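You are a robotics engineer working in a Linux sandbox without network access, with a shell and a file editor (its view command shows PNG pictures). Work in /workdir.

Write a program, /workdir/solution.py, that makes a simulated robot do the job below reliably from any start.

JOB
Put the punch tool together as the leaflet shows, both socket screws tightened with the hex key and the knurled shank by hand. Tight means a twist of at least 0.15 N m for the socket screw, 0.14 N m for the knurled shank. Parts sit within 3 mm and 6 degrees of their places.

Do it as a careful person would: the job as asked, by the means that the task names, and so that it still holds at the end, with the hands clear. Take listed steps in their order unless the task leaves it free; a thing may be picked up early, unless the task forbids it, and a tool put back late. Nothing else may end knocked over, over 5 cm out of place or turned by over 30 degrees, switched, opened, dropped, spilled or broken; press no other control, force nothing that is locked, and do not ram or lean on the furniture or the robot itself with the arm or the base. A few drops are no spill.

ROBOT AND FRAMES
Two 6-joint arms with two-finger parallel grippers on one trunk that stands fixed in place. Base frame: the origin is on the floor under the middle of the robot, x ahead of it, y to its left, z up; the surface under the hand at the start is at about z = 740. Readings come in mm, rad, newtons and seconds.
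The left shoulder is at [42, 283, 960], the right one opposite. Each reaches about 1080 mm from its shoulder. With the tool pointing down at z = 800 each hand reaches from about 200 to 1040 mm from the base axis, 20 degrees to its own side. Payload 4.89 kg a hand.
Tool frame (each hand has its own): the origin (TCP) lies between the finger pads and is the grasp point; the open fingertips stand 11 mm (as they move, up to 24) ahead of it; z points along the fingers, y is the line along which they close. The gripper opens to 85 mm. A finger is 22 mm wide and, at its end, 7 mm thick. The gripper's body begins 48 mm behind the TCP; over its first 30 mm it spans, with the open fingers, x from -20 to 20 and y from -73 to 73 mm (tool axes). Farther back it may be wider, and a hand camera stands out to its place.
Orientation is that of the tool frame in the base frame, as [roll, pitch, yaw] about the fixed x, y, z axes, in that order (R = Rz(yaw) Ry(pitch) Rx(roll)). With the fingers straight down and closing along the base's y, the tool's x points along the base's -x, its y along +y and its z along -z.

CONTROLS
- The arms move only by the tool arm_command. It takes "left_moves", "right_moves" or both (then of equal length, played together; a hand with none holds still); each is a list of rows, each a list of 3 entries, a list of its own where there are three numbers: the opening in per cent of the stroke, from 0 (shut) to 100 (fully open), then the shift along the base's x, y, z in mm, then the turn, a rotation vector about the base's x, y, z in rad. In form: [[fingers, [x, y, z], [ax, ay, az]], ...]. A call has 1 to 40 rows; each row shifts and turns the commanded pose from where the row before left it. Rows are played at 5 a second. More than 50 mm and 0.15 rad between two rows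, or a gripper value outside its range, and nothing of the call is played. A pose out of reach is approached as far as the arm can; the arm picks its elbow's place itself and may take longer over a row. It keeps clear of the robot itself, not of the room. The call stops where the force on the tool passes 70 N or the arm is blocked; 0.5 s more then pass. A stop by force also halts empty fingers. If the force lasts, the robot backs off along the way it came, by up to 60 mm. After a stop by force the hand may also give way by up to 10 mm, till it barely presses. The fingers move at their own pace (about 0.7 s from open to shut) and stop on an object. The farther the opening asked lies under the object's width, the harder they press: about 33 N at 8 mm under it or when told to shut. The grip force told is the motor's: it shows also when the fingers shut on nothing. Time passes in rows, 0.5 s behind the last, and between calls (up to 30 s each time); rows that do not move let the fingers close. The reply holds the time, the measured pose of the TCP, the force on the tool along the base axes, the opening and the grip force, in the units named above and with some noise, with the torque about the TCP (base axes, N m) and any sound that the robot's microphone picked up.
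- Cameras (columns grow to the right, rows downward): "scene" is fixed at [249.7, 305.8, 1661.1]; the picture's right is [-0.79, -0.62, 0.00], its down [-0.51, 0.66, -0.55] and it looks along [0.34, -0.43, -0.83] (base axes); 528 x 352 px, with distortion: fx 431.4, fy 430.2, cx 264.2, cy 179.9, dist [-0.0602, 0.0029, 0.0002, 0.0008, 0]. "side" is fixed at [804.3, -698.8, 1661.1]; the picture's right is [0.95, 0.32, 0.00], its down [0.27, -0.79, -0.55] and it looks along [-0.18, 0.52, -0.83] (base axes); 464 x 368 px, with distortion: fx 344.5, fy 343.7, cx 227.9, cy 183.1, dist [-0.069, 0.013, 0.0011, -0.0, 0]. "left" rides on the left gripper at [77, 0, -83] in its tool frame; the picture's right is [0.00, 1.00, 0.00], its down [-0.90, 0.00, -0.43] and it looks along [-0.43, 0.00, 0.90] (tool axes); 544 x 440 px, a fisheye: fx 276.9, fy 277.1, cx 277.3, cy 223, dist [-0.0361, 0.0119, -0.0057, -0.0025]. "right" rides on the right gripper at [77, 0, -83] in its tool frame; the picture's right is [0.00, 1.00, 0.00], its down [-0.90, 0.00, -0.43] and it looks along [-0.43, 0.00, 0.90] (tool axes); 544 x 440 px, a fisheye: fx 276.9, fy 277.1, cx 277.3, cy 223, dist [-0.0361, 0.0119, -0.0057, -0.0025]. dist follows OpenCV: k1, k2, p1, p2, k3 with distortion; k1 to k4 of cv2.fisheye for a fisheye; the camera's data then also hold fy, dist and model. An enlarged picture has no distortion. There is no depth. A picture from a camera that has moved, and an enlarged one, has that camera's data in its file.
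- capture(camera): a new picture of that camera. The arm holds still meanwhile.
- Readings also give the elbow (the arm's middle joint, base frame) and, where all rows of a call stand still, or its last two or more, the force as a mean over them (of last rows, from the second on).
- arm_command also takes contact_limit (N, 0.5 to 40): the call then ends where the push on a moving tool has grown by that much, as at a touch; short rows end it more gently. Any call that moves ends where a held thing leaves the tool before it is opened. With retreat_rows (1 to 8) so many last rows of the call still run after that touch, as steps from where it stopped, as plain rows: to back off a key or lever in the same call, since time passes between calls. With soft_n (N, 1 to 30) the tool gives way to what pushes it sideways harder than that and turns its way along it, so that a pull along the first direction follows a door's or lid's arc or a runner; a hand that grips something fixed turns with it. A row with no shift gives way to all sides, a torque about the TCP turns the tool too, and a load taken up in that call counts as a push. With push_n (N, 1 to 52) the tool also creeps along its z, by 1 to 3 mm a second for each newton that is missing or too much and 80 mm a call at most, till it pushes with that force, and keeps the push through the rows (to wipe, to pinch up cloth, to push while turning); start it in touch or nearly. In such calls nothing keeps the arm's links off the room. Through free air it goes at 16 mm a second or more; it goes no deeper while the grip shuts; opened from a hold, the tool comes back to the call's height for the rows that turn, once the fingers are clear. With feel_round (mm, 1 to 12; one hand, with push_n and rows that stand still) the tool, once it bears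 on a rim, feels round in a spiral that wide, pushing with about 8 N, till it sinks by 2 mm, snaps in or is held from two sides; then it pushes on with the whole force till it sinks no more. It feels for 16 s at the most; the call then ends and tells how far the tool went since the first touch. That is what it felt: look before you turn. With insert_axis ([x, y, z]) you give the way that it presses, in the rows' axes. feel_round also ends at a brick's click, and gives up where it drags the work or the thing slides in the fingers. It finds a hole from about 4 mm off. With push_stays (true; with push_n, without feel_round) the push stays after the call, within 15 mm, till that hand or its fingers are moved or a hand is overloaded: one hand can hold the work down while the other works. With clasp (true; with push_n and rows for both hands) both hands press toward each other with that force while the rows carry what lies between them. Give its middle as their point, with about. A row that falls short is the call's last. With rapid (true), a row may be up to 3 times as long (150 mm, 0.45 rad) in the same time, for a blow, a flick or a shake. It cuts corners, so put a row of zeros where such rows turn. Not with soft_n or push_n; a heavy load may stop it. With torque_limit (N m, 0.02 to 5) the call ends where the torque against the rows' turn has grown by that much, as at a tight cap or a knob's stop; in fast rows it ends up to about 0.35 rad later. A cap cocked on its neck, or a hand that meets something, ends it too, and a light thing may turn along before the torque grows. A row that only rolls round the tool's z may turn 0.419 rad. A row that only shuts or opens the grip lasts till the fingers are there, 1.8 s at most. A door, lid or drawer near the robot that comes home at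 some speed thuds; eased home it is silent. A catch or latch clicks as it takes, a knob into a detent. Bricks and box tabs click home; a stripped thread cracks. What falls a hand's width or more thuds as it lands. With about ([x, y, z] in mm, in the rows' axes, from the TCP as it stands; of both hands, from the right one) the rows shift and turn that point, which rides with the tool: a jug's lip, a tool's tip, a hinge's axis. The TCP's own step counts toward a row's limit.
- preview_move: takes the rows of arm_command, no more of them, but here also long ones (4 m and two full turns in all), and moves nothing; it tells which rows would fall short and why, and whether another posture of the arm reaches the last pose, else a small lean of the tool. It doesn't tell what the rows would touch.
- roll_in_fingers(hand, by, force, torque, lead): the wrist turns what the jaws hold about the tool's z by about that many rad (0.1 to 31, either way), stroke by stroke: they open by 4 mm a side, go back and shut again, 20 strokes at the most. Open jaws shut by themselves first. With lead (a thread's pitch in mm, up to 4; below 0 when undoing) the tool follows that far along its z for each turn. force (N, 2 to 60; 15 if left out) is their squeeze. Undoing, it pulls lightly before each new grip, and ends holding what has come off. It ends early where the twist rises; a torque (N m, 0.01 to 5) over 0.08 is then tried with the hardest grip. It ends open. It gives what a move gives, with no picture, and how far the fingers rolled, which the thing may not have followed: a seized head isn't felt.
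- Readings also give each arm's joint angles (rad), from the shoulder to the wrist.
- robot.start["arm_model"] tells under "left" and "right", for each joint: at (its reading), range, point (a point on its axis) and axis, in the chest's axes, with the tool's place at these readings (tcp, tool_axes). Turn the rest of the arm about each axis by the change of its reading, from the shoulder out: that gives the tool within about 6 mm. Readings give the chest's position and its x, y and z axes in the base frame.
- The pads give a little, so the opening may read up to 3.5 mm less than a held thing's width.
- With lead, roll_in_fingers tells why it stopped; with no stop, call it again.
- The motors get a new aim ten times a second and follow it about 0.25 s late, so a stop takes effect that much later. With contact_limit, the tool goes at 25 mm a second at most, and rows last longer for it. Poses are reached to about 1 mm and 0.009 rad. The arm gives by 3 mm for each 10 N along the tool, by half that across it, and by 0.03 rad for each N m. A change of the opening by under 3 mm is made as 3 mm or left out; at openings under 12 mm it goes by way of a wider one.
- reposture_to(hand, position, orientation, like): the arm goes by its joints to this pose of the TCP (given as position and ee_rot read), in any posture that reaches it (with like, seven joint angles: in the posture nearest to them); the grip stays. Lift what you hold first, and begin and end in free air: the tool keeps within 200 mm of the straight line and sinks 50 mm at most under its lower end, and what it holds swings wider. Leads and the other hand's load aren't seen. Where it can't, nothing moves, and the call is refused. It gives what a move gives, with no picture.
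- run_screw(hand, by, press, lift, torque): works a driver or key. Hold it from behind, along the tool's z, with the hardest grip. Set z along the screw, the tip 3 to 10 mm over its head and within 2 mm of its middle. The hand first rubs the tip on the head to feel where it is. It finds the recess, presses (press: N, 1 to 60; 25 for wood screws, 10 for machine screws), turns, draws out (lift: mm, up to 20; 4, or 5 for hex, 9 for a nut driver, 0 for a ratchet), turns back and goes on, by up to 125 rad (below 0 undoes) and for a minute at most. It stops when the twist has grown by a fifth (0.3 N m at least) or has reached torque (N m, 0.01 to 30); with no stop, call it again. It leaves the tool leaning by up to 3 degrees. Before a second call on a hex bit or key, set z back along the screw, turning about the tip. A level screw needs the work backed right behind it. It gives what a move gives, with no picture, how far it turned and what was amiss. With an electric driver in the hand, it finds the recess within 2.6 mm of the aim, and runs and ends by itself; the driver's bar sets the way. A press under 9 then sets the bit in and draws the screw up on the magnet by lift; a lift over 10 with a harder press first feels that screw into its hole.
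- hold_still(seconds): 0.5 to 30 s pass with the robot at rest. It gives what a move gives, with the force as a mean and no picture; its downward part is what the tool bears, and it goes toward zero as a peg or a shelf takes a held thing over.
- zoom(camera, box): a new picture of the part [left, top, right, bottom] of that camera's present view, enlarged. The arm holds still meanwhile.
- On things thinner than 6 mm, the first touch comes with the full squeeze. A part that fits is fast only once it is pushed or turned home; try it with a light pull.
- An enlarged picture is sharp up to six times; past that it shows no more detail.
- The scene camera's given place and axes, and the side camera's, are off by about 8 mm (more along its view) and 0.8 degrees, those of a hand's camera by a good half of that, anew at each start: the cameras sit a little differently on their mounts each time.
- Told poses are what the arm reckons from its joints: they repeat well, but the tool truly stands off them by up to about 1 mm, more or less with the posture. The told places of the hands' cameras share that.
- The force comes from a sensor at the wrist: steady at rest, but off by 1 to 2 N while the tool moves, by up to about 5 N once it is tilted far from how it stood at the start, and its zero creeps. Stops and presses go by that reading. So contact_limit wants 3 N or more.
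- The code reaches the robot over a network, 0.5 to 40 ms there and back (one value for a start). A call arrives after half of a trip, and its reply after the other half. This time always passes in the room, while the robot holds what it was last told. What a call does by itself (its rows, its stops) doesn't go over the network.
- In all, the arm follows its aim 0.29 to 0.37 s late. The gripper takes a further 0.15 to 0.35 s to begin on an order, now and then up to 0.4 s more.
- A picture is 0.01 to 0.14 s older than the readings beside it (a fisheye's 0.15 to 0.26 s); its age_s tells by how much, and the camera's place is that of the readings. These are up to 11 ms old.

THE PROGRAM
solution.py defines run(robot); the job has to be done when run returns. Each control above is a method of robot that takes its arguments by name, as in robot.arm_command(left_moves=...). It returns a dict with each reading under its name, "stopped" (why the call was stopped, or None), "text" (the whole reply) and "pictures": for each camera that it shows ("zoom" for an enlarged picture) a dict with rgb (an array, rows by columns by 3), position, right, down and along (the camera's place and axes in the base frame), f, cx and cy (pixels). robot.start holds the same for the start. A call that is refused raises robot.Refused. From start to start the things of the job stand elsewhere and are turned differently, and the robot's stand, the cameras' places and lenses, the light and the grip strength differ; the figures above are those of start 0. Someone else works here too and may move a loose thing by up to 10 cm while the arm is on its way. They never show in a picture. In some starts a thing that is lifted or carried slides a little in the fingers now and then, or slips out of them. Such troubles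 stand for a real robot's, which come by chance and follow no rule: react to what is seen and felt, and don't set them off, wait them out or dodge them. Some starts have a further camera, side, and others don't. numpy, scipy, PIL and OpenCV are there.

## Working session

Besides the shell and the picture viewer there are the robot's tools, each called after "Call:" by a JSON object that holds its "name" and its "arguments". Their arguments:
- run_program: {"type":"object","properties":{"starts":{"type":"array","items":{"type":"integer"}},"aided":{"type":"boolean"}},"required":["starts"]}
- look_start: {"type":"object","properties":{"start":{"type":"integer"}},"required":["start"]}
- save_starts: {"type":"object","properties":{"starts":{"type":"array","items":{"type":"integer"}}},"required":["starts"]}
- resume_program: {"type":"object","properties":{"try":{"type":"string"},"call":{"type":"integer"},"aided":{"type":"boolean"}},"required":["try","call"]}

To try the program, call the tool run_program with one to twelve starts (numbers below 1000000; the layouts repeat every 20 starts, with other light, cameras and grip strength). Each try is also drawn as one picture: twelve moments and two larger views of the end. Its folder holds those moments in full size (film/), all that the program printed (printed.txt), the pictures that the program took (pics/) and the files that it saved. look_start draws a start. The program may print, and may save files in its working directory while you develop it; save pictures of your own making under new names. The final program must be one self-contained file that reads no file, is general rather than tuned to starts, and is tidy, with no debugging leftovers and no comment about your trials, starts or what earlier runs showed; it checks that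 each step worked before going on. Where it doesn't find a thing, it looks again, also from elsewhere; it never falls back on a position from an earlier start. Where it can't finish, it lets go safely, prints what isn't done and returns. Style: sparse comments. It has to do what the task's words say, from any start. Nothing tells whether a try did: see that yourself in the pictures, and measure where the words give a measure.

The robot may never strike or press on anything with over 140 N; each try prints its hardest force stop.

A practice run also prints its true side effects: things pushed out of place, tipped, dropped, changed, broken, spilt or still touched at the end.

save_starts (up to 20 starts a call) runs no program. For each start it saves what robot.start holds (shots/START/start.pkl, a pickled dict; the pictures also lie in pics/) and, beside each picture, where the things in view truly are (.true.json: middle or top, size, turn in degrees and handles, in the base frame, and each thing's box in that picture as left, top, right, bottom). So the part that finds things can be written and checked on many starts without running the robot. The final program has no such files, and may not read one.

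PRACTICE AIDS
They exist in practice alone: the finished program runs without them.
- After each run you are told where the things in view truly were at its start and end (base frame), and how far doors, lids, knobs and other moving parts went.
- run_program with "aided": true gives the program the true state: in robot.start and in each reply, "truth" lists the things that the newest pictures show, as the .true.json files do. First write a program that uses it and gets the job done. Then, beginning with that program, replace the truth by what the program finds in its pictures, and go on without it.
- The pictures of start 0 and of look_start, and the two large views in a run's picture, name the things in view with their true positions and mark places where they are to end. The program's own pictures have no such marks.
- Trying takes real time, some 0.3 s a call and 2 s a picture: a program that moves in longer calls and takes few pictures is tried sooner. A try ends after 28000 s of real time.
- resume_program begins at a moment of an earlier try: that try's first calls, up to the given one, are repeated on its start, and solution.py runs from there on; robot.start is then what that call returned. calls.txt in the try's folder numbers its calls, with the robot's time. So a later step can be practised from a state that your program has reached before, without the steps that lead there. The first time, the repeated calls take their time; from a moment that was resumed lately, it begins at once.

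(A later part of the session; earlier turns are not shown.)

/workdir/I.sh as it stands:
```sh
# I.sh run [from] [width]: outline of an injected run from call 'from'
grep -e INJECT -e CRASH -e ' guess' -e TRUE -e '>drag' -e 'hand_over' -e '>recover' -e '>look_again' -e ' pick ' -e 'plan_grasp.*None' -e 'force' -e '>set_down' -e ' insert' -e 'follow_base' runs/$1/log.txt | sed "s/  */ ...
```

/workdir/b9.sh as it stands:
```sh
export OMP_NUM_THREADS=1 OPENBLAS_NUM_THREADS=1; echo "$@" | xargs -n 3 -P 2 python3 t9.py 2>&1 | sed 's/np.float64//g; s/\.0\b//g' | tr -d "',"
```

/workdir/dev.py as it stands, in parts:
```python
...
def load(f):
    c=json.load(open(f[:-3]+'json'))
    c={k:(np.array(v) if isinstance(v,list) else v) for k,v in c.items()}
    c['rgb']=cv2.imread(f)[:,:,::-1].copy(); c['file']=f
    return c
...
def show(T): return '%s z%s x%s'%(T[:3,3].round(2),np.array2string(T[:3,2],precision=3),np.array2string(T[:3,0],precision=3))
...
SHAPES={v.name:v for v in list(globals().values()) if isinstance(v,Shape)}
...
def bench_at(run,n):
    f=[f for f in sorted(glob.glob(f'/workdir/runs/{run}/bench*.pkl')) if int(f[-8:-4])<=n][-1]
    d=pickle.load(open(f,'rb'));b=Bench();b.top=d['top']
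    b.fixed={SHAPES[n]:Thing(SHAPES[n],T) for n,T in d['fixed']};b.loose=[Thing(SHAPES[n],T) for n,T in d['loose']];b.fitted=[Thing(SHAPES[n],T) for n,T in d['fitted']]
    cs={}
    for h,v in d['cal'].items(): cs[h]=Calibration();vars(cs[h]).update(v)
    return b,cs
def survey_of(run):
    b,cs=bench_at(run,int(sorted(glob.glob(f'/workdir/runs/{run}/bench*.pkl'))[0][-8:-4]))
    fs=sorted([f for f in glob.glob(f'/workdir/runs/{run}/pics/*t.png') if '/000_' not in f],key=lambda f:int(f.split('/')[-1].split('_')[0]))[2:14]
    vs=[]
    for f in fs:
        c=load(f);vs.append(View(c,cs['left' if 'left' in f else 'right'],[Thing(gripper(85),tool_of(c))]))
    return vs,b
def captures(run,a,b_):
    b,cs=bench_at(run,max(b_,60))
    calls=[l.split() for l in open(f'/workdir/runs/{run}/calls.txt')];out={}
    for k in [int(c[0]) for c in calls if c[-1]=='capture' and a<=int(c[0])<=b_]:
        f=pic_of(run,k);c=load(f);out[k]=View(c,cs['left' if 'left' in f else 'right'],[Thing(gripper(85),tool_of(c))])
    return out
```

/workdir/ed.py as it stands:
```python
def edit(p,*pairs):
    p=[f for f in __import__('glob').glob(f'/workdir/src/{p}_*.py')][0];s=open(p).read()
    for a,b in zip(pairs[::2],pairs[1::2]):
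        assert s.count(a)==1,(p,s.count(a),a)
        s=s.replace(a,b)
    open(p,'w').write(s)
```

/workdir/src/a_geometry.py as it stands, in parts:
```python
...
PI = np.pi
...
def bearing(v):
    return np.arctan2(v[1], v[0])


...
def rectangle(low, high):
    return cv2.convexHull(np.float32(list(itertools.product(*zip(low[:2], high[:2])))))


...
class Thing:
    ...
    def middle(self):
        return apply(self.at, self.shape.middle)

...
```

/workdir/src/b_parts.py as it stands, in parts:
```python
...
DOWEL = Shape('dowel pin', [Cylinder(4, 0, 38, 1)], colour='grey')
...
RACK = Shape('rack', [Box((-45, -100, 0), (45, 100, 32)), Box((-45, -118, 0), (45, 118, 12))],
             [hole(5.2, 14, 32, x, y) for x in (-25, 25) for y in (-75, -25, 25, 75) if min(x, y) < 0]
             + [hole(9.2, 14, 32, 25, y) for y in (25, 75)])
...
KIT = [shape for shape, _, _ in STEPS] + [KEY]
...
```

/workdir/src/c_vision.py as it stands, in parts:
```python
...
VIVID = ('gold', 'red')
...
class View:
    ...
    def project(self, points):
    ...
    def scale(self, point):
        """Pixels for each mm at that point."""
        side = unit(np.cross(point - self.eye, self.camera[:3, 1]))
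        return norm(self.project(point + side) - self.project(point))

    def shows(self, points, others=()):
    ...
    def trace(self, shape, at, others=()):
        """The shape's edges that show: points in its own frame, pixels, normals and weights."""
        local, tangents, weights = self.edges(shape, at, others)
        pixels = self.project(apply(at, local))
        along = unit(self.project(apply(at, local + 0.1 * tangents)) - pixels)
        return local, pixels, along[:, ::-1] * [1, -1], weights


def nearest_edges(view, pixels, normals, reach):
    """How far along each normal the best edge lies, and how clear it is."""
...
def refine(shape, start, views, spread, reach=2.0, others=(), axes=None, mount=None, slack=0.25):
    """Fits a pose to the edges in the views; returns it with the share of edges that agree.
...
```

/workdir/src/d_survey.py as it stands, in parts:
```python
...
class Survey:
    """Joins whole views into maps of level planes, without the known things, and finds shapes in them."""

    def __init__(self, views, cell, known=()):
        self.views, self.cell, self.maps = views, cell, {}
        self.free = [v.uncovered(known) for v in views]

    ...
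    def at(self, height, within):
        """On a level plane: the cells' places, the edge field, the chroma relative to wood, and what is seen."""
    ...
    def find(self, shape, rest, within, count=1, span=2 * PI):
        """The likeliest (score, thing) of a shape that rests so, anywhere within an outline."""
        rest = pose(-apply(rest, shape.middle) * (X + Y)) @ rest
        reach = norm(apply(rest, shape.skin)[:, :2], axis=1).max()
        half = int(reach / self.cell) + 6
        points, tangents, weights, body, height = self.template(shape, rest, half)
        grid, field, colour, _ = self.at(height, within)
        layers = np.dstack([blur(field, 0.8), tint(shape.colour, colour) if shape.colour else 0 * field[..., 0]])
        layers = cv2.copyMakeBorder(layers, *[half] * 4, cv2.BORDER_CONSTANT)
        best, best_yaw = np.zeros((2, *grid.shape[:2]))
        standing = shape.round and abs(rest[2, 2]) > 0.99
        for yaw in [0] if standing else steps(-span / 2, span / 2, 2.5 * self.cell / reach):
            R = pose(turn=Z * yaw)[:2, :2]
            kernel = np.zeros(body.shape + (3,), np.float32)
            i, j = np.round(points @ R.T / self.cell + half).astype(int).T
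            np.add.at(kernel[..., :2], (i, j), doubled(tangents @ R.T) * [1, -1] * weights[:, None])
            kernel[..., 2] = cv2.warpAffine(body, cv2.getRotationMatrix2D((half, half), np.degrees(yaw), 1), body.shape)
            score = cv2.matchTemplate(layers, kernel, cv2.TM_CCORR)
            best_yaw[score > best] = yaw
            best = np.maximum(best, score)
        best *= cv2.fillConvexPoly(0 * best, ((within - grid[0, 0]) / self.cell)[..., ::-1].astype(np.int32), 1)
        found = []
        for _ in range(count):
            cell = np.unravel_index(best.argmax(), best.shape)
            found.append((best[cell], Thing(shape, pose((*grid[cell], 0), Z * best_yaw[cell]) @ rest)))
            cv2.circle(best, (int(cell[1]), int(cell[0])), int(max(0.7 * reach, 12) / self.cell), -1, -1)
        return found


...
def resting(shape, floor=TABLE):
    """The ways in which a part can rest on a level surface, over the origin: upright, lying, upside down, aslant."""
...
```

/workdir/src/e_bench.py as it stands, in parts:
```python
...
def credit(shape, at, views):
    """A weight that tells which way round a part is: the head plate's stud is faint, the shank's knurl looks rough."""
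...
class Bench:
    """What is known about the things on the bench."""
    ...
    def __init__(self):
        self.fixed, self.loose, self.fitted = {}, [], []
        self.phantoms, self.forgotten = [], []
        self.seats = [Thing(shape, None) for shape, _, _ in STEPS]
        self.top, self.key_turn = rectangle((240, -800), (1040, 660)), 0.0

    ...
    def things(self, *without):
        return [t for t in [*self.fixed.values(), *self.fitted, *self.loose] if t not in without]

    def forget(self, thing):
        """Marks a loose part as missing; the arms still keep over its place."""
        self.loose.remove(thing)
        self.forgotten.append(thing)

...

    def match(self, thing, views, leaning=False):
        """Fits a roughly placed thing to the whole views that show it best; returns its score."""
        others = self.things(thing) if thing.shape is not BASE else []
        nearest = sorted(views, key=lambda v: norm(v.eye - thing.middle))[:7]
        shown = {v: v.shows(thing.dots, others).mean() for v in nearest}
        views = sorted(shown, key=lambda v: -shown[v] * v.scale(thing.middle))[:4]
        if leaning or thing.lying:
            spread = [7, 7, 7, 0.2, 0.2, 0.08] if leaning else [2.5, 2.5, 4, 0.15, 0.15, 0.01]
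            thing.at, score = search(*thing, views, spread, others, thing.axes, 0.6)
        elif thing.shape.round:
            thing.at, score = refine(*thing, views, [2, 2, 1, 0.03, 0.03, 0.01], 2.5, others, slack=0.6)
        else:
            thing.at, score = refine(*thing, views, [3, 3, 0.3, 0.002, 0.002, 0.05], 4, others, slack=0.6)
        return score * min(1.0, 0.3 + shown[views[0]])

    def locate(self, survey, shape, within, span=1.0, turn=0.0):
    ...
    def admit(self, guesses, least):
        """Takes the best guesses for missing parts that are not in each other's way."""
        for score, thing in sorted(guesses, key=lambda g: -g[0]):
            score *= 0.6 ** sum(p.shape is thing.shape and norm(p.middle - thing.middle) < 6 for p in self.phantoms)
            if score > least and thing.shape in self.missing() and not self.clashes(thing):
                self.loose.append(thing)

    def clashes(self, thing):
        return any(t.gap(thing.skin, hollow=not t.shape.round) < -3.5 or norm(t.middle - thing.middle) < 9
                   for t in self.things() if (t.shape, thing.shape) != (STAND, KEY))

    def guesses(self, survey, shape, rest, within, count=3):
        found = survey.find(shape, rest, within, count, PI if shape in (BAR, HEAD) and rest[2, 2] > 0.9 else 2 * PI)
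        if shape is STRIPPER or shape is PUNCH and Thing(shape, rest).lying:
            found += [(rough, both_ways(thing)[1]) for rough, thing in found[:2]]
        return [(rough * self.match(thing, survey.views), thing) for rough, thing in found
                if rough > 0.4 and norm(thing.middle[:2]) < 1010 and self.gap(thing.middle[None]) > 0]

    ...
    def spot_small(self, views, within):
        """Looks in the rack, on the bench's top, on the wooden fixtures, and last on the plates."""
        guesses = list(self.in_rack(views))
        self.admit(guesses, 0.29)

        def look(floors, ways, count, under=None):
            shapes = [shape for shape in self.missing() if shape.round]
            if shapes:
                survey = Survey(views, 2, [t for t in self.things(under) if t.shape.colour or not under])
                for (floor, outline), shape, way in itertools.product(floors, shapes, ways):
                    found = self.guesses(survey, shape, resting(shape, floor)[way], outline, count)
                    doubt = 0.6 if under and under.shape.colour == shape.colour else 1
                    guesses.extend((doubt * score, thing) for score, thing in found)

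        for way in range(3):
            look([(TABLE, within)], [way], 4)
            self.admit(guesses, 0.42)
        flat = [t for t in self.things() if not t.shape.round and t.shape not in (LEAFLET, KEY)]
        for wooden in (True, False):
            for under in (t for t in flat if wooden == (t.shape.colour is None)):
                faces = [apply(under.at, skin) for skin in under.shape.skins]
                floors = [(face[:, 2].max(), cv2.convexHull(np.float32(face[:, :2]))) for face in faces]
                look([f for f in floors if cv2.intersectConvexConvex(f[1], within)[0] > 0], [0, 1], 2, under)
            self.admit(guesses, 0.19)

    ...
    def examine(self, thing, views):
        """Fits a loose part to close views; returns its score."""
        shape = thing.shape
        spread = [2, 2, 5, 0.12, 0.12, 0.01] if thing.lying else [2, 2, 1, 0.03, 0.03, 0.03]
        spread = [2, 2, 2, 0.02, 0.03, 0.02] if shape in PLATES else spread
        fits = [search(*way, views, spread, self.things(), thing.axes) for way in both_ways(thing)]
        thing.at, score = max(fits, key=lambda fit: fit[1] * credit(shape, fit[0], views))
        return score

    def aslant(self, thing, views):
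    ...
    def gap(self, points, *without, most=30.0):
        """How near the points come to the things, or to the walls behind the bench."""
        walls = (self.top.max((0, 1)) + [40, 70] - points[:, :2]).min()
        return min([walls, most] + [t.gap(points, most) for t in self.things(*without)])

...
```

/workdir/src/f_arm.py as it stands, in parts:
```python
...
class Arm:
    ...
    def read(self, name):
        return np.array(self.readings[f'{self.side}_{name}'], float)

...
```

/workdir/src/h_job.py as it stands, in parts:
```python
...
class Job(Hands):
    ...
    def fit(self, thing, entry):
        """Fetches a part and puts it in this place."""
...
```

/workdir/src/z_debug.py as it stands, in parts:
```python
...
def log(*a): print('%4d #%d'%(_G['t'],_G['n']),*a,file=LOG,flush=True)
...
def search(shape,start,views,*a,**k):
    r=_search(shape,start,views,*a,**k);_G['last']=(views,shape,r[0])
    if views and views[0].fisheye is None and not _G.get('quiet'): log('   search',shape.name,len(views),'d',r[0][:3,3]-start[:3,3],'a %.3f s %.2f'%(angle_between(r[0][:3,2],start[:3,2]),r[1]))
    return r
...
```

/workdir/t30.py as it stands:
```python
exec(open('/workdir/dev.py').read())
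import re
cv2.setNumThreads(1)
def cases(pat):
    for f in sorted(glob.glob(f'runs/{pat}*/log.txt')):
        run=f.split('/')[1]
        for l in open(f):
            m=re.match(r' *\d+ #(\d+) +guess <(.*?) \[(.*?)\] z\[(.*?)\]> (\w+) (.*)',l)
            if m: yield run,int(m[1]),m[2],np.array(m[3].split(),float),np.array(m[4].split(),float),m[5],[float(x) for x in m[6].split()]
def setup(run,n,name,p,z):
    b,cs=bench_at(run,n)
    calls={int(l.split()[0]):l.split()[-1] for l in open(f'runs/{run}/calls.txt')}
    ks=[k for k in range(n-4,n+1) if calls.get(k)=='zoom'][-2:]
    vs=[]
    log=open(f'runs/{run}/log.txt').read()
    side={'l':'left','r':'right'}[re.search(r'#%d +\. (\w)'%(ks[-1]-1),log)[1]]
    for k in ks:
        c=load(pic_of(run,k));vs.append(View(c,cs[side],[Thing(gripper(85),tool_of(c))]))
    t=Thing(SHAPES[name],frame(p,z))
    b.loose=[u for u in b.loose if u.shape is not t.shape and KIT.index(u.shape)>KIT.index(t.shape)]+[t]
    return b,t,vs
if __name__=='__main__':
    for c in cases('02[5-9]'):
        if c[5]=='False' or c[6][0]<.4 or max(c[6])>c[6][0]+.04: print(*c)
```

View /tmp/s.png

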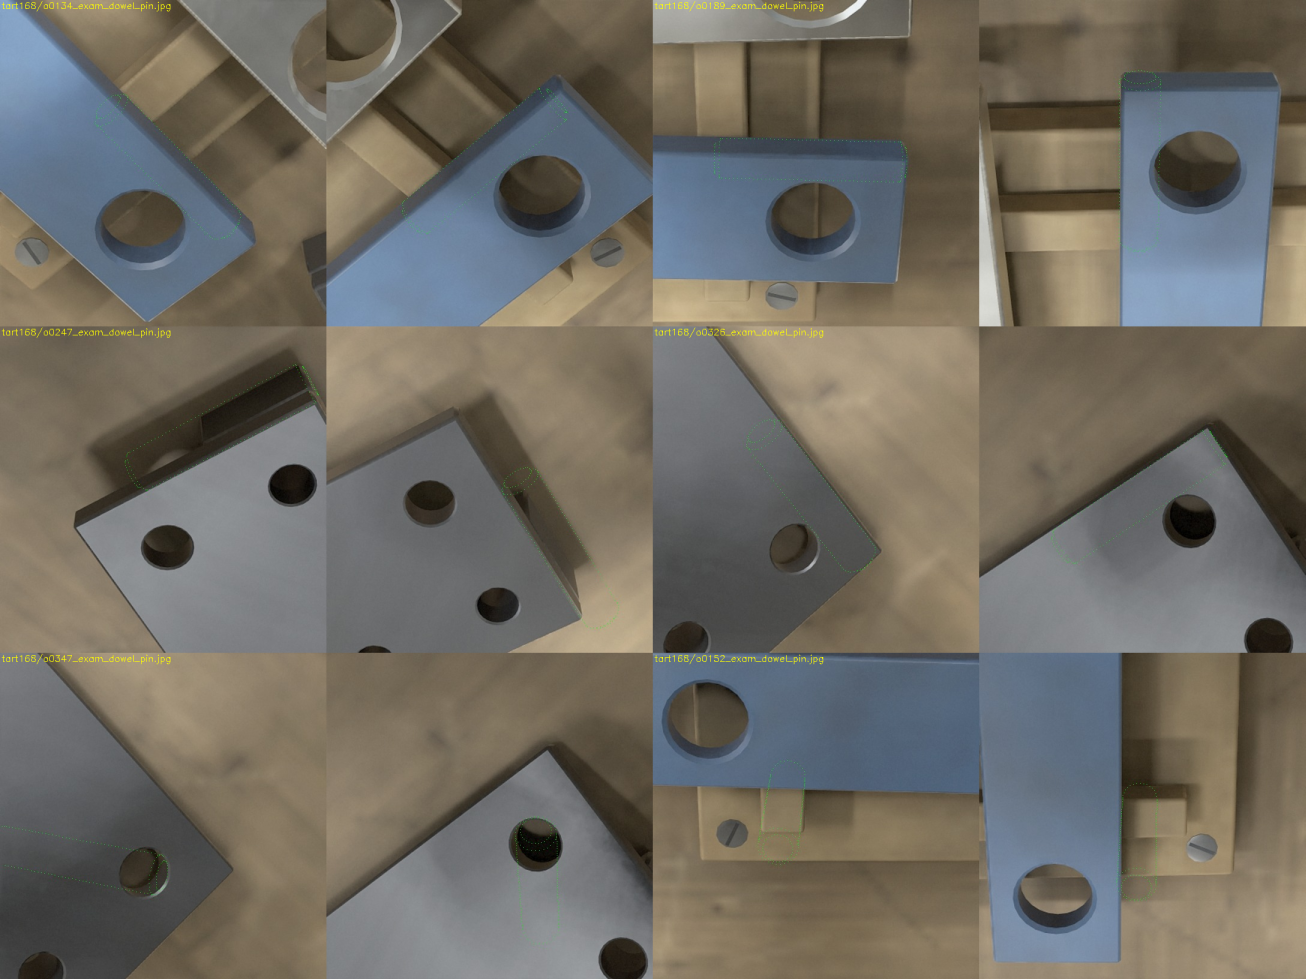

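```bash
cd /workdir && cat > t34.py <<'E'
exec(open('/workdir/t30.py').read().split("if __name__")[0])
def labelled(pat):
    for f in sorted(glob.glob(f'runs/{pat}*/log.txt')):
        run=f.split('/')[1];L=open(f).read().split('\n')
        for i,l in enumerate(L):
            m=re.match(r' *\d+ #(\d+) examine <(.*?) \[(.*?)\] z\[(.*?)\]> (.*)',l)
            if not m or not SHAPES[m[2]].round or float(m[5])==0: continue
            p,z=np.array(m[3].split(),float),np.array(m[4].split(),float)
            t=re.search(r'TRUE \[(.*?)\] (.*)',L[i+1])
            if t and (eval(t[2]) and len(eval(t[2]))==KIT.count(SHAPES[m[2]])): ok=any(norm(np.array(t[1].split(),float)-c[0])<4 for c in eval(t[2]))
            else:
                nxt=[x for x in L[i:] if ' pick ' in x or '>look_again' in x or '>drag' in x]
                ok=bool(nxt) and (nxt[0].endswith('True') or '>drag' in nxt[0])
            yield run,int(m[1]),m[2],p,z,ok,float(m[5])
def sides(thing,views,others):
    out=[]
    for v in views:
        _,px,n,w=v.trace(*thing,others)
        if len(px)<5: out.append([0]*4);continue
        clear=nearest_edges(v,px,n,max(.5*v.scale(thing.middle),1.2))[1]
        c=v.project(thing.middle);ax=v.project(thing.middle+thing.at[:3,2])-c
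        n=n*np.sign(((px-c)*n).sum(1))[:,None]
        k=np.round((np.arctan2(n[:,1],n[:,0])-bearing(ax))/(PI/2)).astype(int)%4
        out.append([(w*clear)[k==i].sum()/(w[k==i].sum()+1) for i in range(4)])
    return np.array(out)
if __name__=='__main__':
    rows=[]
    for c in list(labelled('030'))+list(labelled('02[89]')):
        if c[5] and c[6]>.58 and abs(c[4][2])>.9: continue
        b,t,vs=setup(*c[:5]);b.forget(t)
        gaps=[(u.gap(t.skin,hollow=not u.shape.round),u) for u in b.things()]
        g,u=min(gaps,key=lambda x:x[0])
        oth=[u for g,u in gaps if g>-2]
        s=refine(*t,vs,[.1,.1,.1,.001,.001,.001],.35,oth)[1]
        sd=sides(t,vs,oth)
        rows.append((c[5],c[0][1:3]+c[0][-3:],c[1],c[2][-6:],c[6],round(s,2),round(g,1),u.shape.name[:5],round(sd.min(1).mean(),2),round(sd.mean(0).min(),2),round(sd.max(0).min(),2),round(c[4][2],1)))
    pickle.dump(rows,open('/tmp/rows.pkl','wb'))
E
time python3 t34.py; python3 - <<'E'
import pickle
r=pickle.load(open('/tmp/rows.pkl','rb'))
T=[x for x in r if x[0]];F=[x for x in r if not x[0]]
print(len(T),len(F))
seen=set()
for key in (5,6,9):
    for x in sorted(T,key=lambda x:x[key])[:8]:
        if x not in seen: print(*x);seen.add(x)
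print()
for key in (5,9):
  for x in sorted(F,key=lambda x:-x[key])[:22]:
    if x not in seen: print(*x);seen.add(x)
E
```

```text
228 74
True 30169 931  shank 0.38 0.38 30.0 base 0.29 0.36 0.37 -0.0
True 30178 903  shank 0.39 0.39 30.0 base 0.35 0.37 0.38 -0.0
True 30169 955  shank 0.4 0.4 30.0 base 0.34 0.35 0.42 0.0
True 28129 633  shank 0.4 0.4 30.0 base 0.32 0.33 0.38 -0.0
True 28138 708  shank 0.4 0.4 30.0 base 0.36 0.36 0.37 -0.0
True 29157 725  shank 0.4 0.4 30.0 base 0.34 0.37 0.38 -0.0
True 30178 920  shank 0.41 0.41 30.0 base 0.36 0.39 0.44 0.0
True 28133 930  shank 0.41 0.41 30.0 base 0.4 0.4 0.43 0.0
True 29157 240  screw 0.58 0.58 -2.3 rack 0.45 0.46 0.63 0.2
True 30163 271  screw 0.58 0.58 -1.7 rack 0.47 0.49 0.58 1.0
True 30163 671 spring 0.53 0.53 -1.7 round 0.43 0.44 0.48 -0.0
True 28122 241  screw 0.55 0.55 -1.3 rack 0.43 0.48 0.53 0.2
True 29141 228  screw 0.59 0.58 -1.0 rack 0.52 0.52 0.53 0.2
True 30162 284  screw 0.56 0.55 -0.9 rack 0.49 0.5 0.51 0.1
True 28134 285  screw 0.62 0.62 -0.8 rack 0.54 0.55 0.59 0.1
True 29151 239  screw 0.56 0.56 -0.8 rack 0.49 0.52 0.56 0.2
True 30160 51 el pin 0.58 0.58 -0.3 rack 0.0 0.0 0.0 1.0
True 30163 51 el pin 0.56 0.56 -0.2 rack 0.0 0.0 0.0 1.0
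True 30163 556 pillar 0.49 0.5 -0.0 rack 0.0 0.0 0.0 1.0
True 30164 484 pillar 0.57 0.57 0.0 rack 0.0 0.0 0.0 1.0
True 30164 503 pillar 0.51 0.51 0.1 rack 0.0 0.0 0.0 1.0
True 30169 498 pillar 0.54 0.55 -0.2 rack 0.0 0.0 0.0 1.0
True 30172 778 pillar 0.55 0.55 0.4 rack 0.0 0.0 0.0 1.0
True 30172 838 pillar 0.52 0.52 0.2 rack 0.0 0.0 0.0 1.0

False 28133 748 spring 0.73 0.73 30.0 base 0.66 0.69 0.73 1.0
False 29143 512 spring 0.72 0.72 30.0 base 0.62 0.62 0.71 1.0
False 29155 462 spring 0.7 0.71 30.0 base 0.65 0.65 0.65 1.0
False 28138 633  punch 0.66 0.66 15.7 rack 0.63 0.64 0.66 1.0
False 28134 832  punch 0.65 0.65 11.5 rack 0.65 0.65 0.67 1.0
False 28134 855  punch 0.65 0.65 11.0 rack 0.62 0.62 0.65 1.0
False 29147 146 button 0.65 0.65 18.0 punch 0.58 0.63 0.69 1.0
False 28138 113 button 0.61 0.61 30.0 base 0.55 0.55 0.56 1.0
False 28133 51  screw 0.6 0.6 -0.1 rack 0.59 0.59 0.62 1.0
False 30161 296  screw 0.59 0.59 -1.3 rack 0.54 0.55 0.56 0.2
False 30162 346  screw 0.56 0.56 11.7 base 0.51 0.53 0.62 0.2
False 30162 391  screw 0.54 0.54 11.5 base 0.36 0.36 0.38 0.2
False 30162 323  screw 0.52 0.52 12.2 base 0.33 0.4 0.46 0.1
False 30162 369  screw 0.52 0.52 11.8 base 0.35 0.41 0.5 0.2
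False 30162 436  screw 0.52 0.52 11.7 base 0.32 0.36 0.44 0.2
False 30162 481  screw 0.52 0.52 11.6 base 0.34 0.42 0.49 0.2
False 29155 215  screw 0.52 0.52 22.9 round 0.35 0.47 0.54 0.2
False 30162 458  screw 0.49 0.48 11.6 base 0.31 0.36 0.47 0.2
False 30162 504  screw 0.48 0.48 11.4 base 0.29 0.33 0.48 0.2
False 30168 371 el pin 0.48 0.48 -1.2 strip 0.0 0.0 0.0 0.4
False 30162 413  screw 0.47 0.47 11.5 base 0.28 0.37 0.48 0.2
False 30168 359 el pin 0.47 0.46 -1.6 strip 0.0 0.0 0.0 -0.4
False 30161 484 el pin 0.42 0.42 30.0 base 0.4 0.4 0.45 0.0
False 30161 416 el pin 0.42 0.42 30.0 base 0.33 0.39 0.43 0.0
False 30161 370 el pin 0.41 0.41 30.0 base 0.38 0.38 0.43 0.0
False 29152 656  shank 0.46 0.46 30.0 base 0.37 0.37 0.41 0.0
real	1m3.409s
user	0m42.469s
sys	0m3.001s
```

```bash
cd /workdir && python3 - <<'E'
import pickle
r=pickle.load(open('/tmp/rows.pkl','rb'))
print(*['%s %s %.2f %.2f %.0f %s %.2f |'%(x[1][2:],x[2],x[4],x[5],x[6],x[7],x[9]) for x in r if not x[0] and 'pin' in x[3]])
E
cat > t35.py <<'E'
exec(open('/workdir/t30.py').read().split("if __name__")[0])
ims=[]
for run,a,b_,p,yaw in (('030_start161',60,76,(636,-82,772),-168),('030_start179',58,72,(643,10,772),180),('030_start168',80,98,(590,27,772),-176)):
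    vs=captures(run,a,b_);print(list(vs))
    for v in list(vs.values())[:4]:
        c=v.project(np.array(p,float));M=np.array([[3,0,165-3*c[0]],[0,3,165-3*c[1]]]);ims.append(cv2.warpAffine((255*(v.rgb[:,:,::-1]/255.)**.7).astype(np.uint8),M,(330,330),flags=cv2.INTER_CUBIC))
cv2.imwrite('/tmp/s.png',np.vstack([np.hstack(ims[i:i+4]) for i in range(0,len(ims),4)]))
E
python3 t35.py
```

```text
161 112 0.49 0.38 -3 head  0.05 | 161 130 0.44 0.38 -3 head  0.04 | 161 148 0.46 0.38 -2 head  0.03 | 161 167 0.36 0.37 -1 punch 0.15 | 161 185 0.26 0.26 -2 trest 0.02 | 161 222 0.15 0.15 -2 rack 0.09 | 161 259 0.21 0.21 -5 trest 0.18 | 161 333 0.25 0.34 -12 knurl 0.23 | 161 370 0.41 0.41 30 base 0.38 | 161 416 0.42 0.42 30 base 0.39 | 161 462 0.37 0.38 30 base 0.25 | 161 484 0.42 0.42 30 base 0.40 | 161 505 0.38 0.38 30 base 0.31 | 168 134 0.39 0.28 -3 head  0.02 | 168 152 0.23 0.23 -4 trest 0.12 | 168 189 0.51 0.36 -2 head  0.03 | 168 201 0.40 0.38 -3 head  0.02 | 168 222 0.54 0.34 -3 head  0.02 | 168 234 0.53 0.35 -2 head  0.05 | 168 247 0.41 0.41 2 strip 0.09 | 168 269 0.29 0.30 1 strip 0.04 | 168 306 0.32 0.32 -1 strip 0.03 | 168 326 0.36 0.36 5 strip 0.05 | 168 347 0.44 0.45 -2 strip 0.00 | 168 359 0.47 0.46 -2 strip 0.00 | 168 371 0.48 0.48 -1 strip 0.00 | 168 383 0.46 0.44 -3 strip 0.04 | 179 104 0.55 0.42 -3 strip 0.03 | 179 123 0.39 0.40 30 base 0.10 | 179 144 0.38 0.39 30 base 0.21 | 179 167 0.42 0.41 30 base 0.14 | 179 189 0.36 0.36 30 base 0.12 | 179 210 0.36 0.36 30 base 0.13 | 179 232 0.29 0.31 19 strip 0.10 | 179 269 0.45 0.45 20 strip 0.09 | 179 291 0.40 0.40 30 base 0.22 | 179 316 0.40 0.40 30 base 0.12 | 179 336 0.32 0.32 25 strip 0.19 | 179 358 0.41 0.40 30 base 0.10 | 179 380 0.37 0.38 30 base 0.13 | 179 402 0.40 0.40 30 base 0.16 |
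[68, 70, 72, 74]
[64, 66, 68, 70]
[81, 83, 86, 88, 90, 92, 94, 96]
```

View /tmp/s.png

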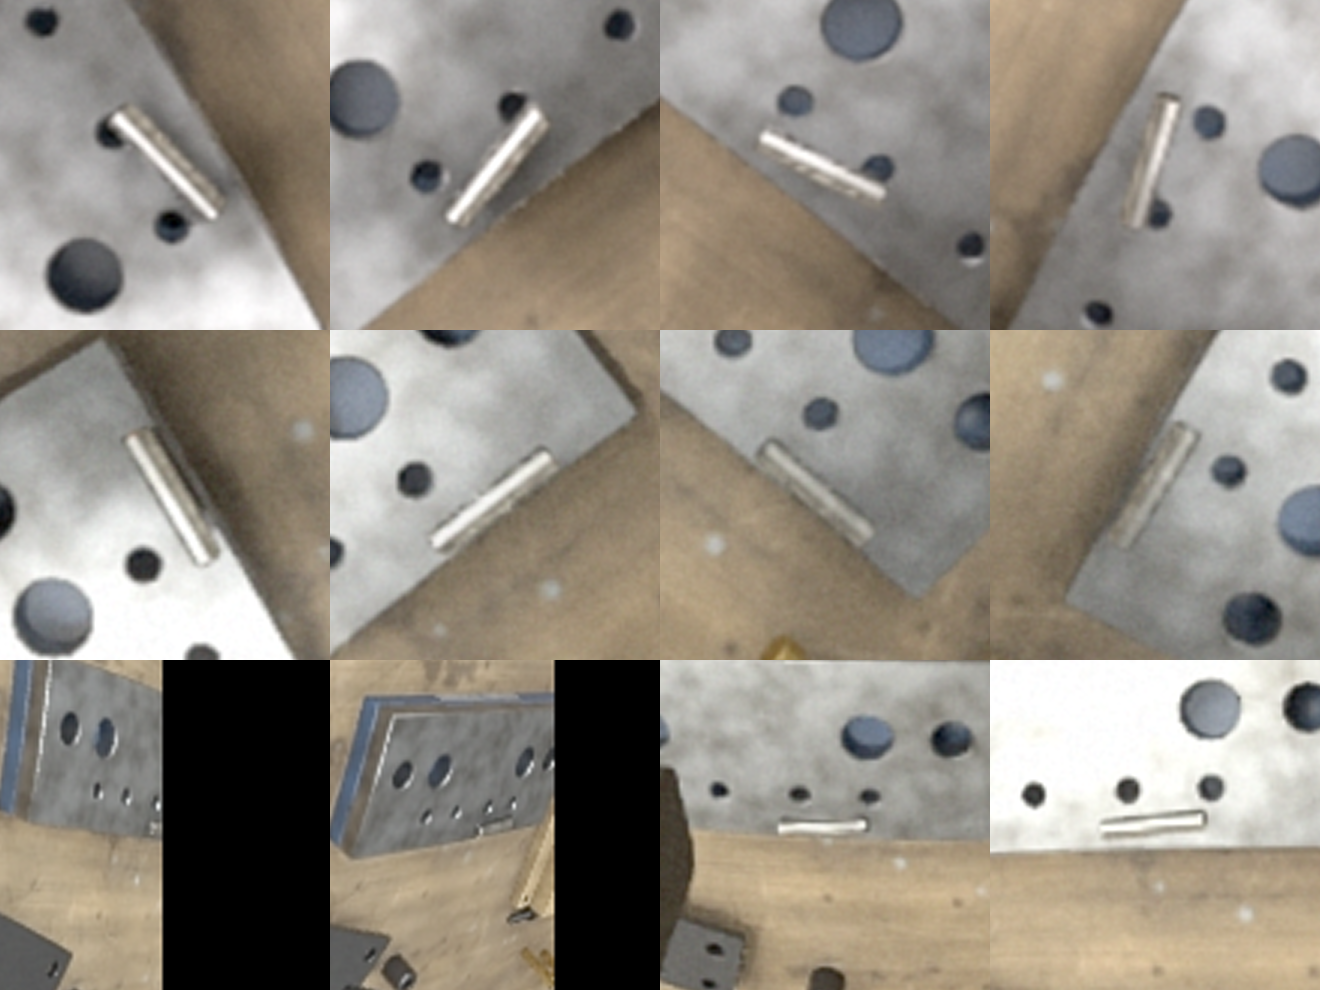

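```bash
cd /workdir && cat > t36.py <<'E'
exec(open('/workdir/t34.py').read().split("if __name__=='__main__':\n    rows")[0])
for run,a,b_,p in (('030_start161',60,76,(636,-82,772)),('030_start179',58,72,(643,10,772)),('030_start168',80,98,(590,27,772))):
    vs=list(captures(run,a,b_).values())[-4:]
    b,_=bench_at(run,46);b.loose.remove(min((t for t in b.loose if t.shape is DOWEL),key=lambda t:t.at[1,3]))
    og=Bench.guesses;of=Survey.find
    def find(self,shape,rest,within,*a,**k):
        f=of(self,shape,rest,within,*a,**k)
        for r,t in f:
            if r>.4 or norm(t.middle-p)<15:
                u=Thing(*t);m=b.match(u,vs);sd=sides(u,vs,b.things())
                print('  ',t.middle.round(),'z%.1f'%t.at[2,2],'rough %.2f match %.2f side %.2f'%(r,m,sd.mean(0).min()),'clash' if b.clashes(u) else '','TRUE' if norm(u.middle-p)<8 else '')
        return f
    Survey.find=find
    old=list(b.loose);b.spot_small(vs,rectangle(np.array(p)-170,np.array(p)+170));Survey.find=of
    print(run,[show(t.at) for t in b.loose if t not in old])
E
python3 t36.py; grep spotted runs/030_start161/log.txt | cut -c1-150 | sed -n 2,4p
```

```text
   [ 694. -234.  759.] z1.0 rough 0.47 match 0.19 side 0.04 clash 
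   [ 744. -248.  744.] z0.0 rough 0.44 match 0.36 side 0.00 clash 
   [ 696. -234.  759.] z-1.0 rough 0.45 match 0.21 side 0.05 clash 
   [ 700. -255.  756.] z0.0 rough 0.41 match 0.46 side 0.02 clash 
   [635.  31. 787.] z1.0 rough 0.66 match 0.11 side 0.06  
   [635. -13. 787.] z1.0 rough 0.55 match 0.22 side 0.10  
   [645.  33. 772.] z0.0 rough 0.81 match 0.52 side 0.07 clash 
   [ 633. -151.  772.] z0.0 rough 0.80 match 0.46 side 0.02 clash 
   [ 747. -297.  786.] z1.0 rough 0.69 match 0.17 side 0.04  
   [ 749. -275.  786.] z1.0 rough 0.60 match 0.10 side 0.03  
   [ 775. -247.  771.] z0.0 rough 0.67 match 0.42 side 0.05  
   [ 775. -327.  771.] z0.0 rough 0.64 match 0.36 side 0.01  
   [ 692. -289.  791.] z1.0 rough 0.67 match 0.15 side 0.04  
   [ 694. -235.  791.] z1.0 rough 0.53 match 0.17 side 0.03  
   [ 696. -317.  776.] z0.0 rough 0.75 match 0.23 side 0.03  
   [ 714. -249.  776.] z0.0 rough 0.71 match 0.31 side 0.07 clash 
030_start161 ['[ 775.92 -231.94  763.57] z[-0.154 -0.973  0.172] x[-0.02  -0.171 -0.985]']
   [553. -74. 744.] z0.0 rough 0.40 match 0.43 side 0.03  
   [ 638. -133.  787.] z1.0 rough 0.65 match 0.11 side 0.05  
   [624. -67. 787.] z1.0 rough 0.63 match 0.27 side 0.17  
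   [630.  49. 772.] z0.0 rough 0.82 match 0.50 side 0.00 clash 
   [ 632. -151.  772.] z0.0 rough 0.77 match 0.52 side 0.01 clash 
   [495.   5. 778.] z1.0 rough 0.56 match 0.19 side 0.04  
   [483.  33. 778.] z1.0 rough 0.54 match 0.24 side 0.08  
   [485.  85. 763.] z0.0 rough 0.80 match 0.33 side 0.06  
   [453.  87. 763.] z0.0 rough 0.80 match 0.57 side 0.02  
   [485.  13. 772.] z1.0 rough 0.52 match 0.17 side 0.00  
   [501. -17. 772.] z1.0 rough 0.49 match 0.31 side 0.13  
   [445.  89. 757.] z0.0 rough 0.81 match 0.53 side 0.01  
   [495. -17. 757.] z0.0 rough 0.78 match 0.41 side 0.04 clash 
030_start179 ['[475.7  108.17 750.14] z[-0.742 -0.613  0.271] x[-0.241 -0.133 -0.961]']
   [636.  59. 759.] z1.0 rough 0.90 match 0.24 side 0.15  
   [696. 103. 759.] z1.0 rough 0.68 match 0.19 side 0.11  
   [718. 175. 759.] z1.0 rough 0.56 match 0.17 side 0.13  
   [624.  29. 759.] z1.0 rough 0.53 match 0.14 side 0.06  
   [586. 161. 744.] z0.0 rough 0.41 match 0.34 side 0.12  
   [636.  59. 759.] z-1.0 rough 0.89 match 0.24 side 0.16  
   [696. 103. 759.] z-1.0 rough 0.66 match 0.18 side 0.12  
   [604.  87. 759.] z-1.0 rough 0.53 match 0.23 side 0.08  
   [718. 175. 759.] z-1.0 rough 0.52 match 0.17 side 0.13  
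   [684. 220. 791.] z1.0 rough 0.58 match 0.30 side 0.21  
   [672. 364. 791.] z1.0 rough 0.46 match 0.26 side 0.16  
   [608. 146. 771.] z1.0 rough 0.76 match 0.26 side 0.10  
   [674. 146. 771.] z1.0 rough 0.55 match 0.20 side 0.12  
   [616. 370. 756.] z0.0 rough 0.41 match 0.54 side 0.01 clash 
030_start168 ['[632.48  54.96 739.92] z[0.064 0.097 0.993] x[ 0.998 -0.003 -0.064]']
 176 #74 spotted <dowel pin [ 775.9 -231.9  763.6] z[-0.154 -0.973  0.172]> missing []
 291 #126 spotted <dowel pin [ 776.1 -228.4  762.2] z[-0.026 -0.998  0.063]> missing []
 345 #144 spotted <dowel pin [ 780.5 -229.1  762. ] z[-0.066 -0.994  0.092]> missing []
```

```bash
cd /workdir && PYTHONPATH=. python3 - <<'E'
from ed import edit
edit('c','''def align(shape, rough, views, mount):''','''def evenness(thing, views, others):
    """How well a round thing's outline shows on its weakest side, as a share of how it shows on the whole."""
    agree, total = np.zeros((2, 4))
    for view in views:
        _, pixels, normals, weights = view.trace(*thing, others)
        if len(pixels) > 4:
            middle = view.project(thing.middle)
            turns = bearing(normals.T) - bearing(view.project(thing.middle + thing.at[:3, 2]) - middle)
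            sides = (np.round(2 * turns / PI).astype(int) + 2 * (((pixels - middle) * normals).sum(1) < 0)) % 4
            _, clear = nearest_edges(view, pixels, normals, max(0.5 * view.scale(thing.middle), 1.2))
            agree += np.bincount(sides, weights * clear, 4)
            total += np.bincount(sides, weights, 4)
    mean = (agree.sum() + 0.01) / (total.sum() + 1)
    return ((agree / mean + 1) / (total + 1)).min()


def align(shape, rough, views, mount):''')
E
cat > t37.py <<'E'
exec(open('/workdir/t34.py').read().split("if __name__=='__main__':\n    rows")[0])
T=[];F=[]
for c in list(labelled('030'))+list(labelled('02[89]')):
    if c[5] and c[6]>.62 and abs(c[4][2])>.9: continue
    if not c[5] and not('pin' in c[2] or c[6]<.38): c=c[:5]+(True,c[6])
    b,t,vs=setup(*c[:5]);b.forget(t)
    e=evenness(t,vs,[b.fixed[RACK]])
    (T if c[5] else F).append((round(e,2),c[0][1:3]+c[0][-3:],c[1],c[2][-6:],c[6]))
print('true',*sorted(T)[:14],sep='\n');print('false',*[x for x in sorted(F)[::-1] if x[4]>.28][:16],sep='\n')
T=[]
for run in [f.split('/')[1] for f in glob.glob('runs/02[89]*')]:
    vs,b=survey_of(run)
    for t in b.loose:
        if t.shape.round:
            others=b.things(t);nearest = sorted(vs, key=lambda v: norm(v.eye - t.middle))[:7]
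            shown = {v: v.shows(t.dots, others).mean() for v in nearest}
            views = sorted(shown, key=lambda v: -shown[v] * v.scale(t.middle))[:4]
            T.append((round(evenness(t,views,[b.fixed[RACK]]),2),run[-3:],t.shape.name,t.middle.round().tolist(),round(t.at[2,2],1)))
print(len(T),*sorted(T)[:16],sep='\n')
E
python3 t37.py | sed 's/np.float64//g'
```

```text
true
((0.04), '30172', 866, 'pillar', 0.38)
((0.51), '30172', 800, 'pillar', 0.52)
((0.61), '30178', 558, 'pillar', 0.43)
((0.67), '29150', 510, 'spring', 0.55)
((0.67), '30172', 106, 'el pin', 0.58)
((0.67), '30172', 952, 'spring', 0.58)
((0.69), '28134', 634, 'pillar', 0.52)
((0.69), '29150', 530, 'spring', 0.53)
((0.69), '30164', 891, ' shank', 0.46)
((0.7), '29143', 229, ' screw', 0.53)
((0.71), '28134', 559, 'pillar', 0.54)
((0.71), '28138', 244, ' screw', 0.54)
((0.71), '30163', 605, 'pillar', 0.5)
((0.72), '30163', 294, ' screw', 0.52)
false
((0.9), '30161', 416, 'el pin', 0.42)
((0.85), '30161', 505, 'el pin', 0.38)
((0.85), '30161', 370, 'el pin', 0.41)
((0.84), '30161', 484, 'el pin', 0.42)
((0.56), '30179', 291, 'el pin', 0.4)
((0.54), '30179', 336, 'el pin', 0.32)
((0.54), '30179', 144, 'el pin', 0.38)
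((0.53), '30161', 462, 'el pin', 0.37)
((0.47), '30161', 167, 'el pin', 0.36)
((0.4), '30179', 402, 'el pin', 0.4)
((0.36), '30179', 210, 'el pin', 0.36)
((0.35), '30179', 167, 'el pin', 0.42)
((0.33), '30179', 380, 'el pin', 0.37)
((0.32), '30179', 189, 'el pin', 0.36)
((0.31), '30179', 316, 'el pin', 0.4)
((0.3), '30179', 232, 'el pin', 0.29)
360
((0.17), '150', 'knurled shank', [967.0, -299.0, 755.0], (-0.4))
((0.38), '143', 'socket screw', [717.0, 90.0, 772.0], (1.0))
((0.39), '133', 'socket screw', [713.0, 288.0, 772.0], (1.0))
((0.42), '138', 'knurled shank', [382.0, -527.0, 745.0], (0.2))
((0.43), '154', 'round punch', [424.0, -755.0, 766.0], (1.0))
((0.51), '141', 'socket screw', [664.0, 190.0, 772.0], (1.0))
((0.51), '151', 'socket screw', [634.0, 148.0, 744.0], (0.1))
((0.52), '133', 'knurled shank', [436.0, -139.0, 754.0], (-0.1))
((0.53), '153', 'socket screw', [716.0, 189.0, 772.0], (1.0))
((0.53), '157', 'socket screw', [563.0, 106.0, 744.0], (0.2))
((0.55), '136', 'socket screw', [619.0, 168.0, 745.0], (0.1))
((0.55), '153', 'knurled shank', [438.0, -140.0, 754.0], (-0.0))
((0.56), '159', 'knurled shank', [519.0, -348.0, 750.0], (-0.2))
((0.57), '157', 'socket screw', [584.0, 140.0, 745.0], (0.1))
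((0.59), '126', 'knurled shank', [466.0, -408.0, 754.0], (0.0))
((0.59), '133', 'socket screw', [714.0, 190.0, 772.0], (1.0))
```

```bash
cd /workdir && PYTHONPATH=. python3 - <<'E'
from ed import edit
edit('d','''    def __init__(self, views, cell, known=()):
        self.views, self.cell, self.maps = views, cell, {}
''','''    def __init__(self, views, cell, known=(), on_metal=False):
        self.views, self.cell, self.on_metal, self.maps = views, cell, on_metal, {}
''','''        layers = cv2.copyMakeBorder(''','''        if self.on_metal and shape.colour not in VIVID:
            layers[..., 2] = 1
        layers = cv2.copyMakeBorder(''')
edit('e','''                survey = Survey(views, 2, [t for t in self.things(under) if t.shape.colour or not under])
                for (floor, outline), shape, way in itertools.product(floors, shapes, ways):
                    found = self.guesses(survey, shape, resting(shape, floor)[way], outline, count)
                    doubt = 0.6 if under and under.shape.colour == shape.colour else 1
                    guesses.extend((doubt * score, thing) for score, thing in found)
''','''                known = [t for t in self.things(under) if t.shape.colour or not under]
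                survey = Survey(views, 2, known, on_metal=bool(under and under.shape.colour))
                for (floor, outline), shape, way in itertools.product(floors, shapes, ways):
                    guesses.extend(self.guesses(survey, shape, resting(shape, floor)[way], outline, count))
''','[0, 1], 2, under)','[0, 1], 3, under)',
'''        return score * min(1.0, 0.3 + shown[views[0]])
''','''        return score * min(1.0, 0.3 + shown[views[0]]) * self.trust(thing, views, 0.45)
''','''    def match(self, thing, views, leaning=False):''','''    def trust(self, thing, views, enough):
        """Below 1 for a round part that matches on some sides only, as the corner of a plate would."""
        racks = [t for t in self.fixed.values() if t.shape is RACK]
        return min(1.0, evenness(thing, views, racks) / enough) if thing.shape.round else 1.0

    def match(self, thing, views, leaning=False):''',
'''credit(shape, fit[0], views))
        return score
''','''credit(shape, fit[0], views))
        return score * self.trust(thing, views, 0.65)
''','''        for score, thing in sorted(guesses, key=lambda g: -g[0]):
            score *= 0.6 ** sum(p.shape is thing.shape and norm(p.middle - thing.middle) < 6 for p in self.phantoms)
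            if score''','''        def doubt(thing):
            return 0.6 ** sum(p.shape is thing.shape and norm(p.middle - thing.middle) < 6 for p in self.phantoms)

        for score, thing in sorted(((score * doubt(thing), thing) for score, thing in guesses), key=lambda g: -g[0]):
            if score''')
E
python3 t36.py | grep -v 'match 0.0\|match 0.1[0-4]'; sh I.sh 030_start172 770 150 | grep -v ' \. ' | head -32
```

```text
   [ 744. -248.  744.] z0.0 rough 0.44 match 0.31 side 0.00 clash 
   [ 696. -234.  759.] z-1.0 rough 0.45 match 0.15 side 0.05 clash 
   [ 700. -255.  756.] z0.0 rough 0.41 match 0.46 side 0.02 clash 
   [633. -37. 787.] z1.0 rough 0.49 match 0.20 side 0.14  
   [635. -13. 787.] z1.0 rough 0.49 match 0.22 side 0.10  
   [637. -81. 772.] z0.0 rough 0.63 match 0.48 side 0.31  TRUE
   [643.  33. 772.] z0.0 rough 0.56 match 0.37 side 0.02 clash 
   [ 589. -135.  772.] z0.0 rough 0.55 match 0.15 side 0.08 clash 
   [ 761. -233.  771.] z0.0 rough 0.62 match 0.35 side 0.15  
   [ 704. -235.  791.] z1.0 rough 0.43 match 0.19 side 0.07  
   [ 714. -247.  776.] z0.0 rough 0.55 match 0.20 side 0.07 clash 
   [ 690. -273.  776.] z0.0 rough 0.54 match 0.20 side 0.05  
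   [ 700. -233.  776.] z0.0 rough 0.54 match 0.36 side 0.17  
030_start161 ['[ 642.63 -100.35  770.58] z[-0.228  0.973 -0.02 ] x[ 0.003 -0.019 -1.   ]']
   [624. -67. 787.] z1.0 rough 0.63 match 0.27 side 0.17  
   [624. -91. 787.] z1.0 rough 0.53 match 0.19 side 0.09  
   [ 628. -137.  772.] z0.0 rough 0.61 match 0.26 side 0.03 clash 
   [642.   7. 772.] z0.0 rough 0.59 match 0.47 side 0.20  TRUE
   [483.  33. 778.] z1.0 rough 0.57 match 0.24 side 0.08  
   [493.  65. 778.] z1.0 rough 0.51 match 0.21 side 0.09  
   [441.  69. 763.] z0.0 rough 0.58 match 0.20 side 0.01  
   [459.  63. 772.] z1.0 rough 0.45 match 0.17 side 0.00  
   [435.  69. 757.] z0.0 rough 0.59 match 0.26 side 0.00 clash 
   [493. -15. 757.] z0.0 rough 0.59 match 0.41 side 0.02 clash 
030_start179 ['[646.05 -10.82 768.55] z[-0.003  0.995  0.102] x[-0.013  0.102 -0.995]']
   [636.  59. 759.] z1.0 rough 0.90 match 0.24 side 0.15  
   [696. 103. 759.] z1.0 rough 0.68 match 0.19 side 0.11  
   [718. 175. 759.] z1.0 rough 0.56 match 0.17 side 0.13  
   [586. 161. 744.] z0.0 rough 0.41 match 0.34 side 0.12  
   [636.  59. 759.] z-1.0 rough 0.89 match 0.24 side 0.16  
   [696. 103. 759.] z-1.0 rough 0.66 match 0.18 side 0.12  
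   [604.  87. 759.] z-1.0 rough 0.53 match 0.23 side 0.08  
   [718. 175. 759.] z-1.0 rough 0.52 match 0.17 side 0.13  
   [684. 220. 791.] z1.0 rough 0.58 match 0.30 side 0.21  
   [672. 364. 791.] z1.0 rough 0.46 match 0.26 side 0.16  
   [608. 146. 771.] z1.0 rough 0.76 match 0.26 side 0.10  
   [674. 146. 771.] z1.0 rough 0.55 match 0.20 side 0.12  
   [672. 368. 771.] z1.0 rough 0.48 match 0.25 side 0.13  
030_start168 ['[632.48  54.96 739.92] z[0.064 0.097 0.993] x[ 0.998 -0.003 -0.064]']
#771 insert left [571. 238.7 753.5] z[0. 0. 1.] 42.00 = 0.83
#778 guess <guide pillar [714.4 189.2 754.2] z[0.008 -0.007 1.]> True 0.55
#778 TRUE [715.6 188.9 809.4] [([715.0, 190.0, 809.0], 0), ([715.0, 140.0, 809.0], 0)]
#784 pick left = True
#784 INJECT shift [4.7 -1.8 0.] 0.01 was [608.6 -150.9 740.]
#788 >recover the base is not where it was
#788 >follow_base
#788 !follow_base the left arm finds no way to [550. 450. 1060.]
#788 >recover the left arm finds no way to [550. 450. 1060.]
#788 >set_down left
#800 guess <guide pillar [465.7 -224.5 740.1] z[-0.004 -0.001 1.]> True 0.52
#800 TRUE [468.6 -226.3 794.5] [([468.0, -226.0, 795.0], 0), ([715.0, 140.0, 809.0], 0)]
#806 pick right = True
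#809 >recover the base is not where it was
#809 >follow_base
#822 follow_base = None
#831 insert right [600.3 -233.1 745.] z[0. 0. 1.] 23 = 0.40
#838 guess <guide pillar [714.9 137.2 754.3] z[0.001 0.011 1.]> True 0.52
#838 TRUE [715.7 138.9 809.5] [([600.0, -232.0, 800.0], 0), ([715.0, 140.0, 809.0], 0)]
#845 pick left = True
#846 INJECT drop guide pillar 7 14 [600.3 -69.2 975.6]
#847 >recover the guide pillar slipped out of the fingers
#854 >look_again 0
#866 guess <guide pillar [499.5 44.5 739.1] z[-0.49 -0.871 0.026]> True 0.38 0.47 0.55
#866 TRUE [464.9 -18.9 738.3] [([600.0, -232.0, 800.0], 0), ([455.0, -32.0, 748.0], 90)]
#866 plan_grasp left <guide pillar [492.6 28.6 737.6] z[-0.503 -0.864 0.012]> = None
#866 >drag left <guide pillar [492.6 28.6 737.6] z[-0.503 -0.864 0.012]>
#872 >look_again 0
#886 guess <guide pillar [449.8 -68.3 747.3] z[0.497 0.868 -0.016]> True 0.50 0.50 0.50
#886 TRUE [477.4 -20.3 748.3] [([600.0, -232.0, 800.0], 0), ([477.0, -20.0, 748.0], 90)]
#893 pick left = True
#900 insert left [600.8 -69.1 745.] z[0. 0. 1.] 23 = -0.03
```

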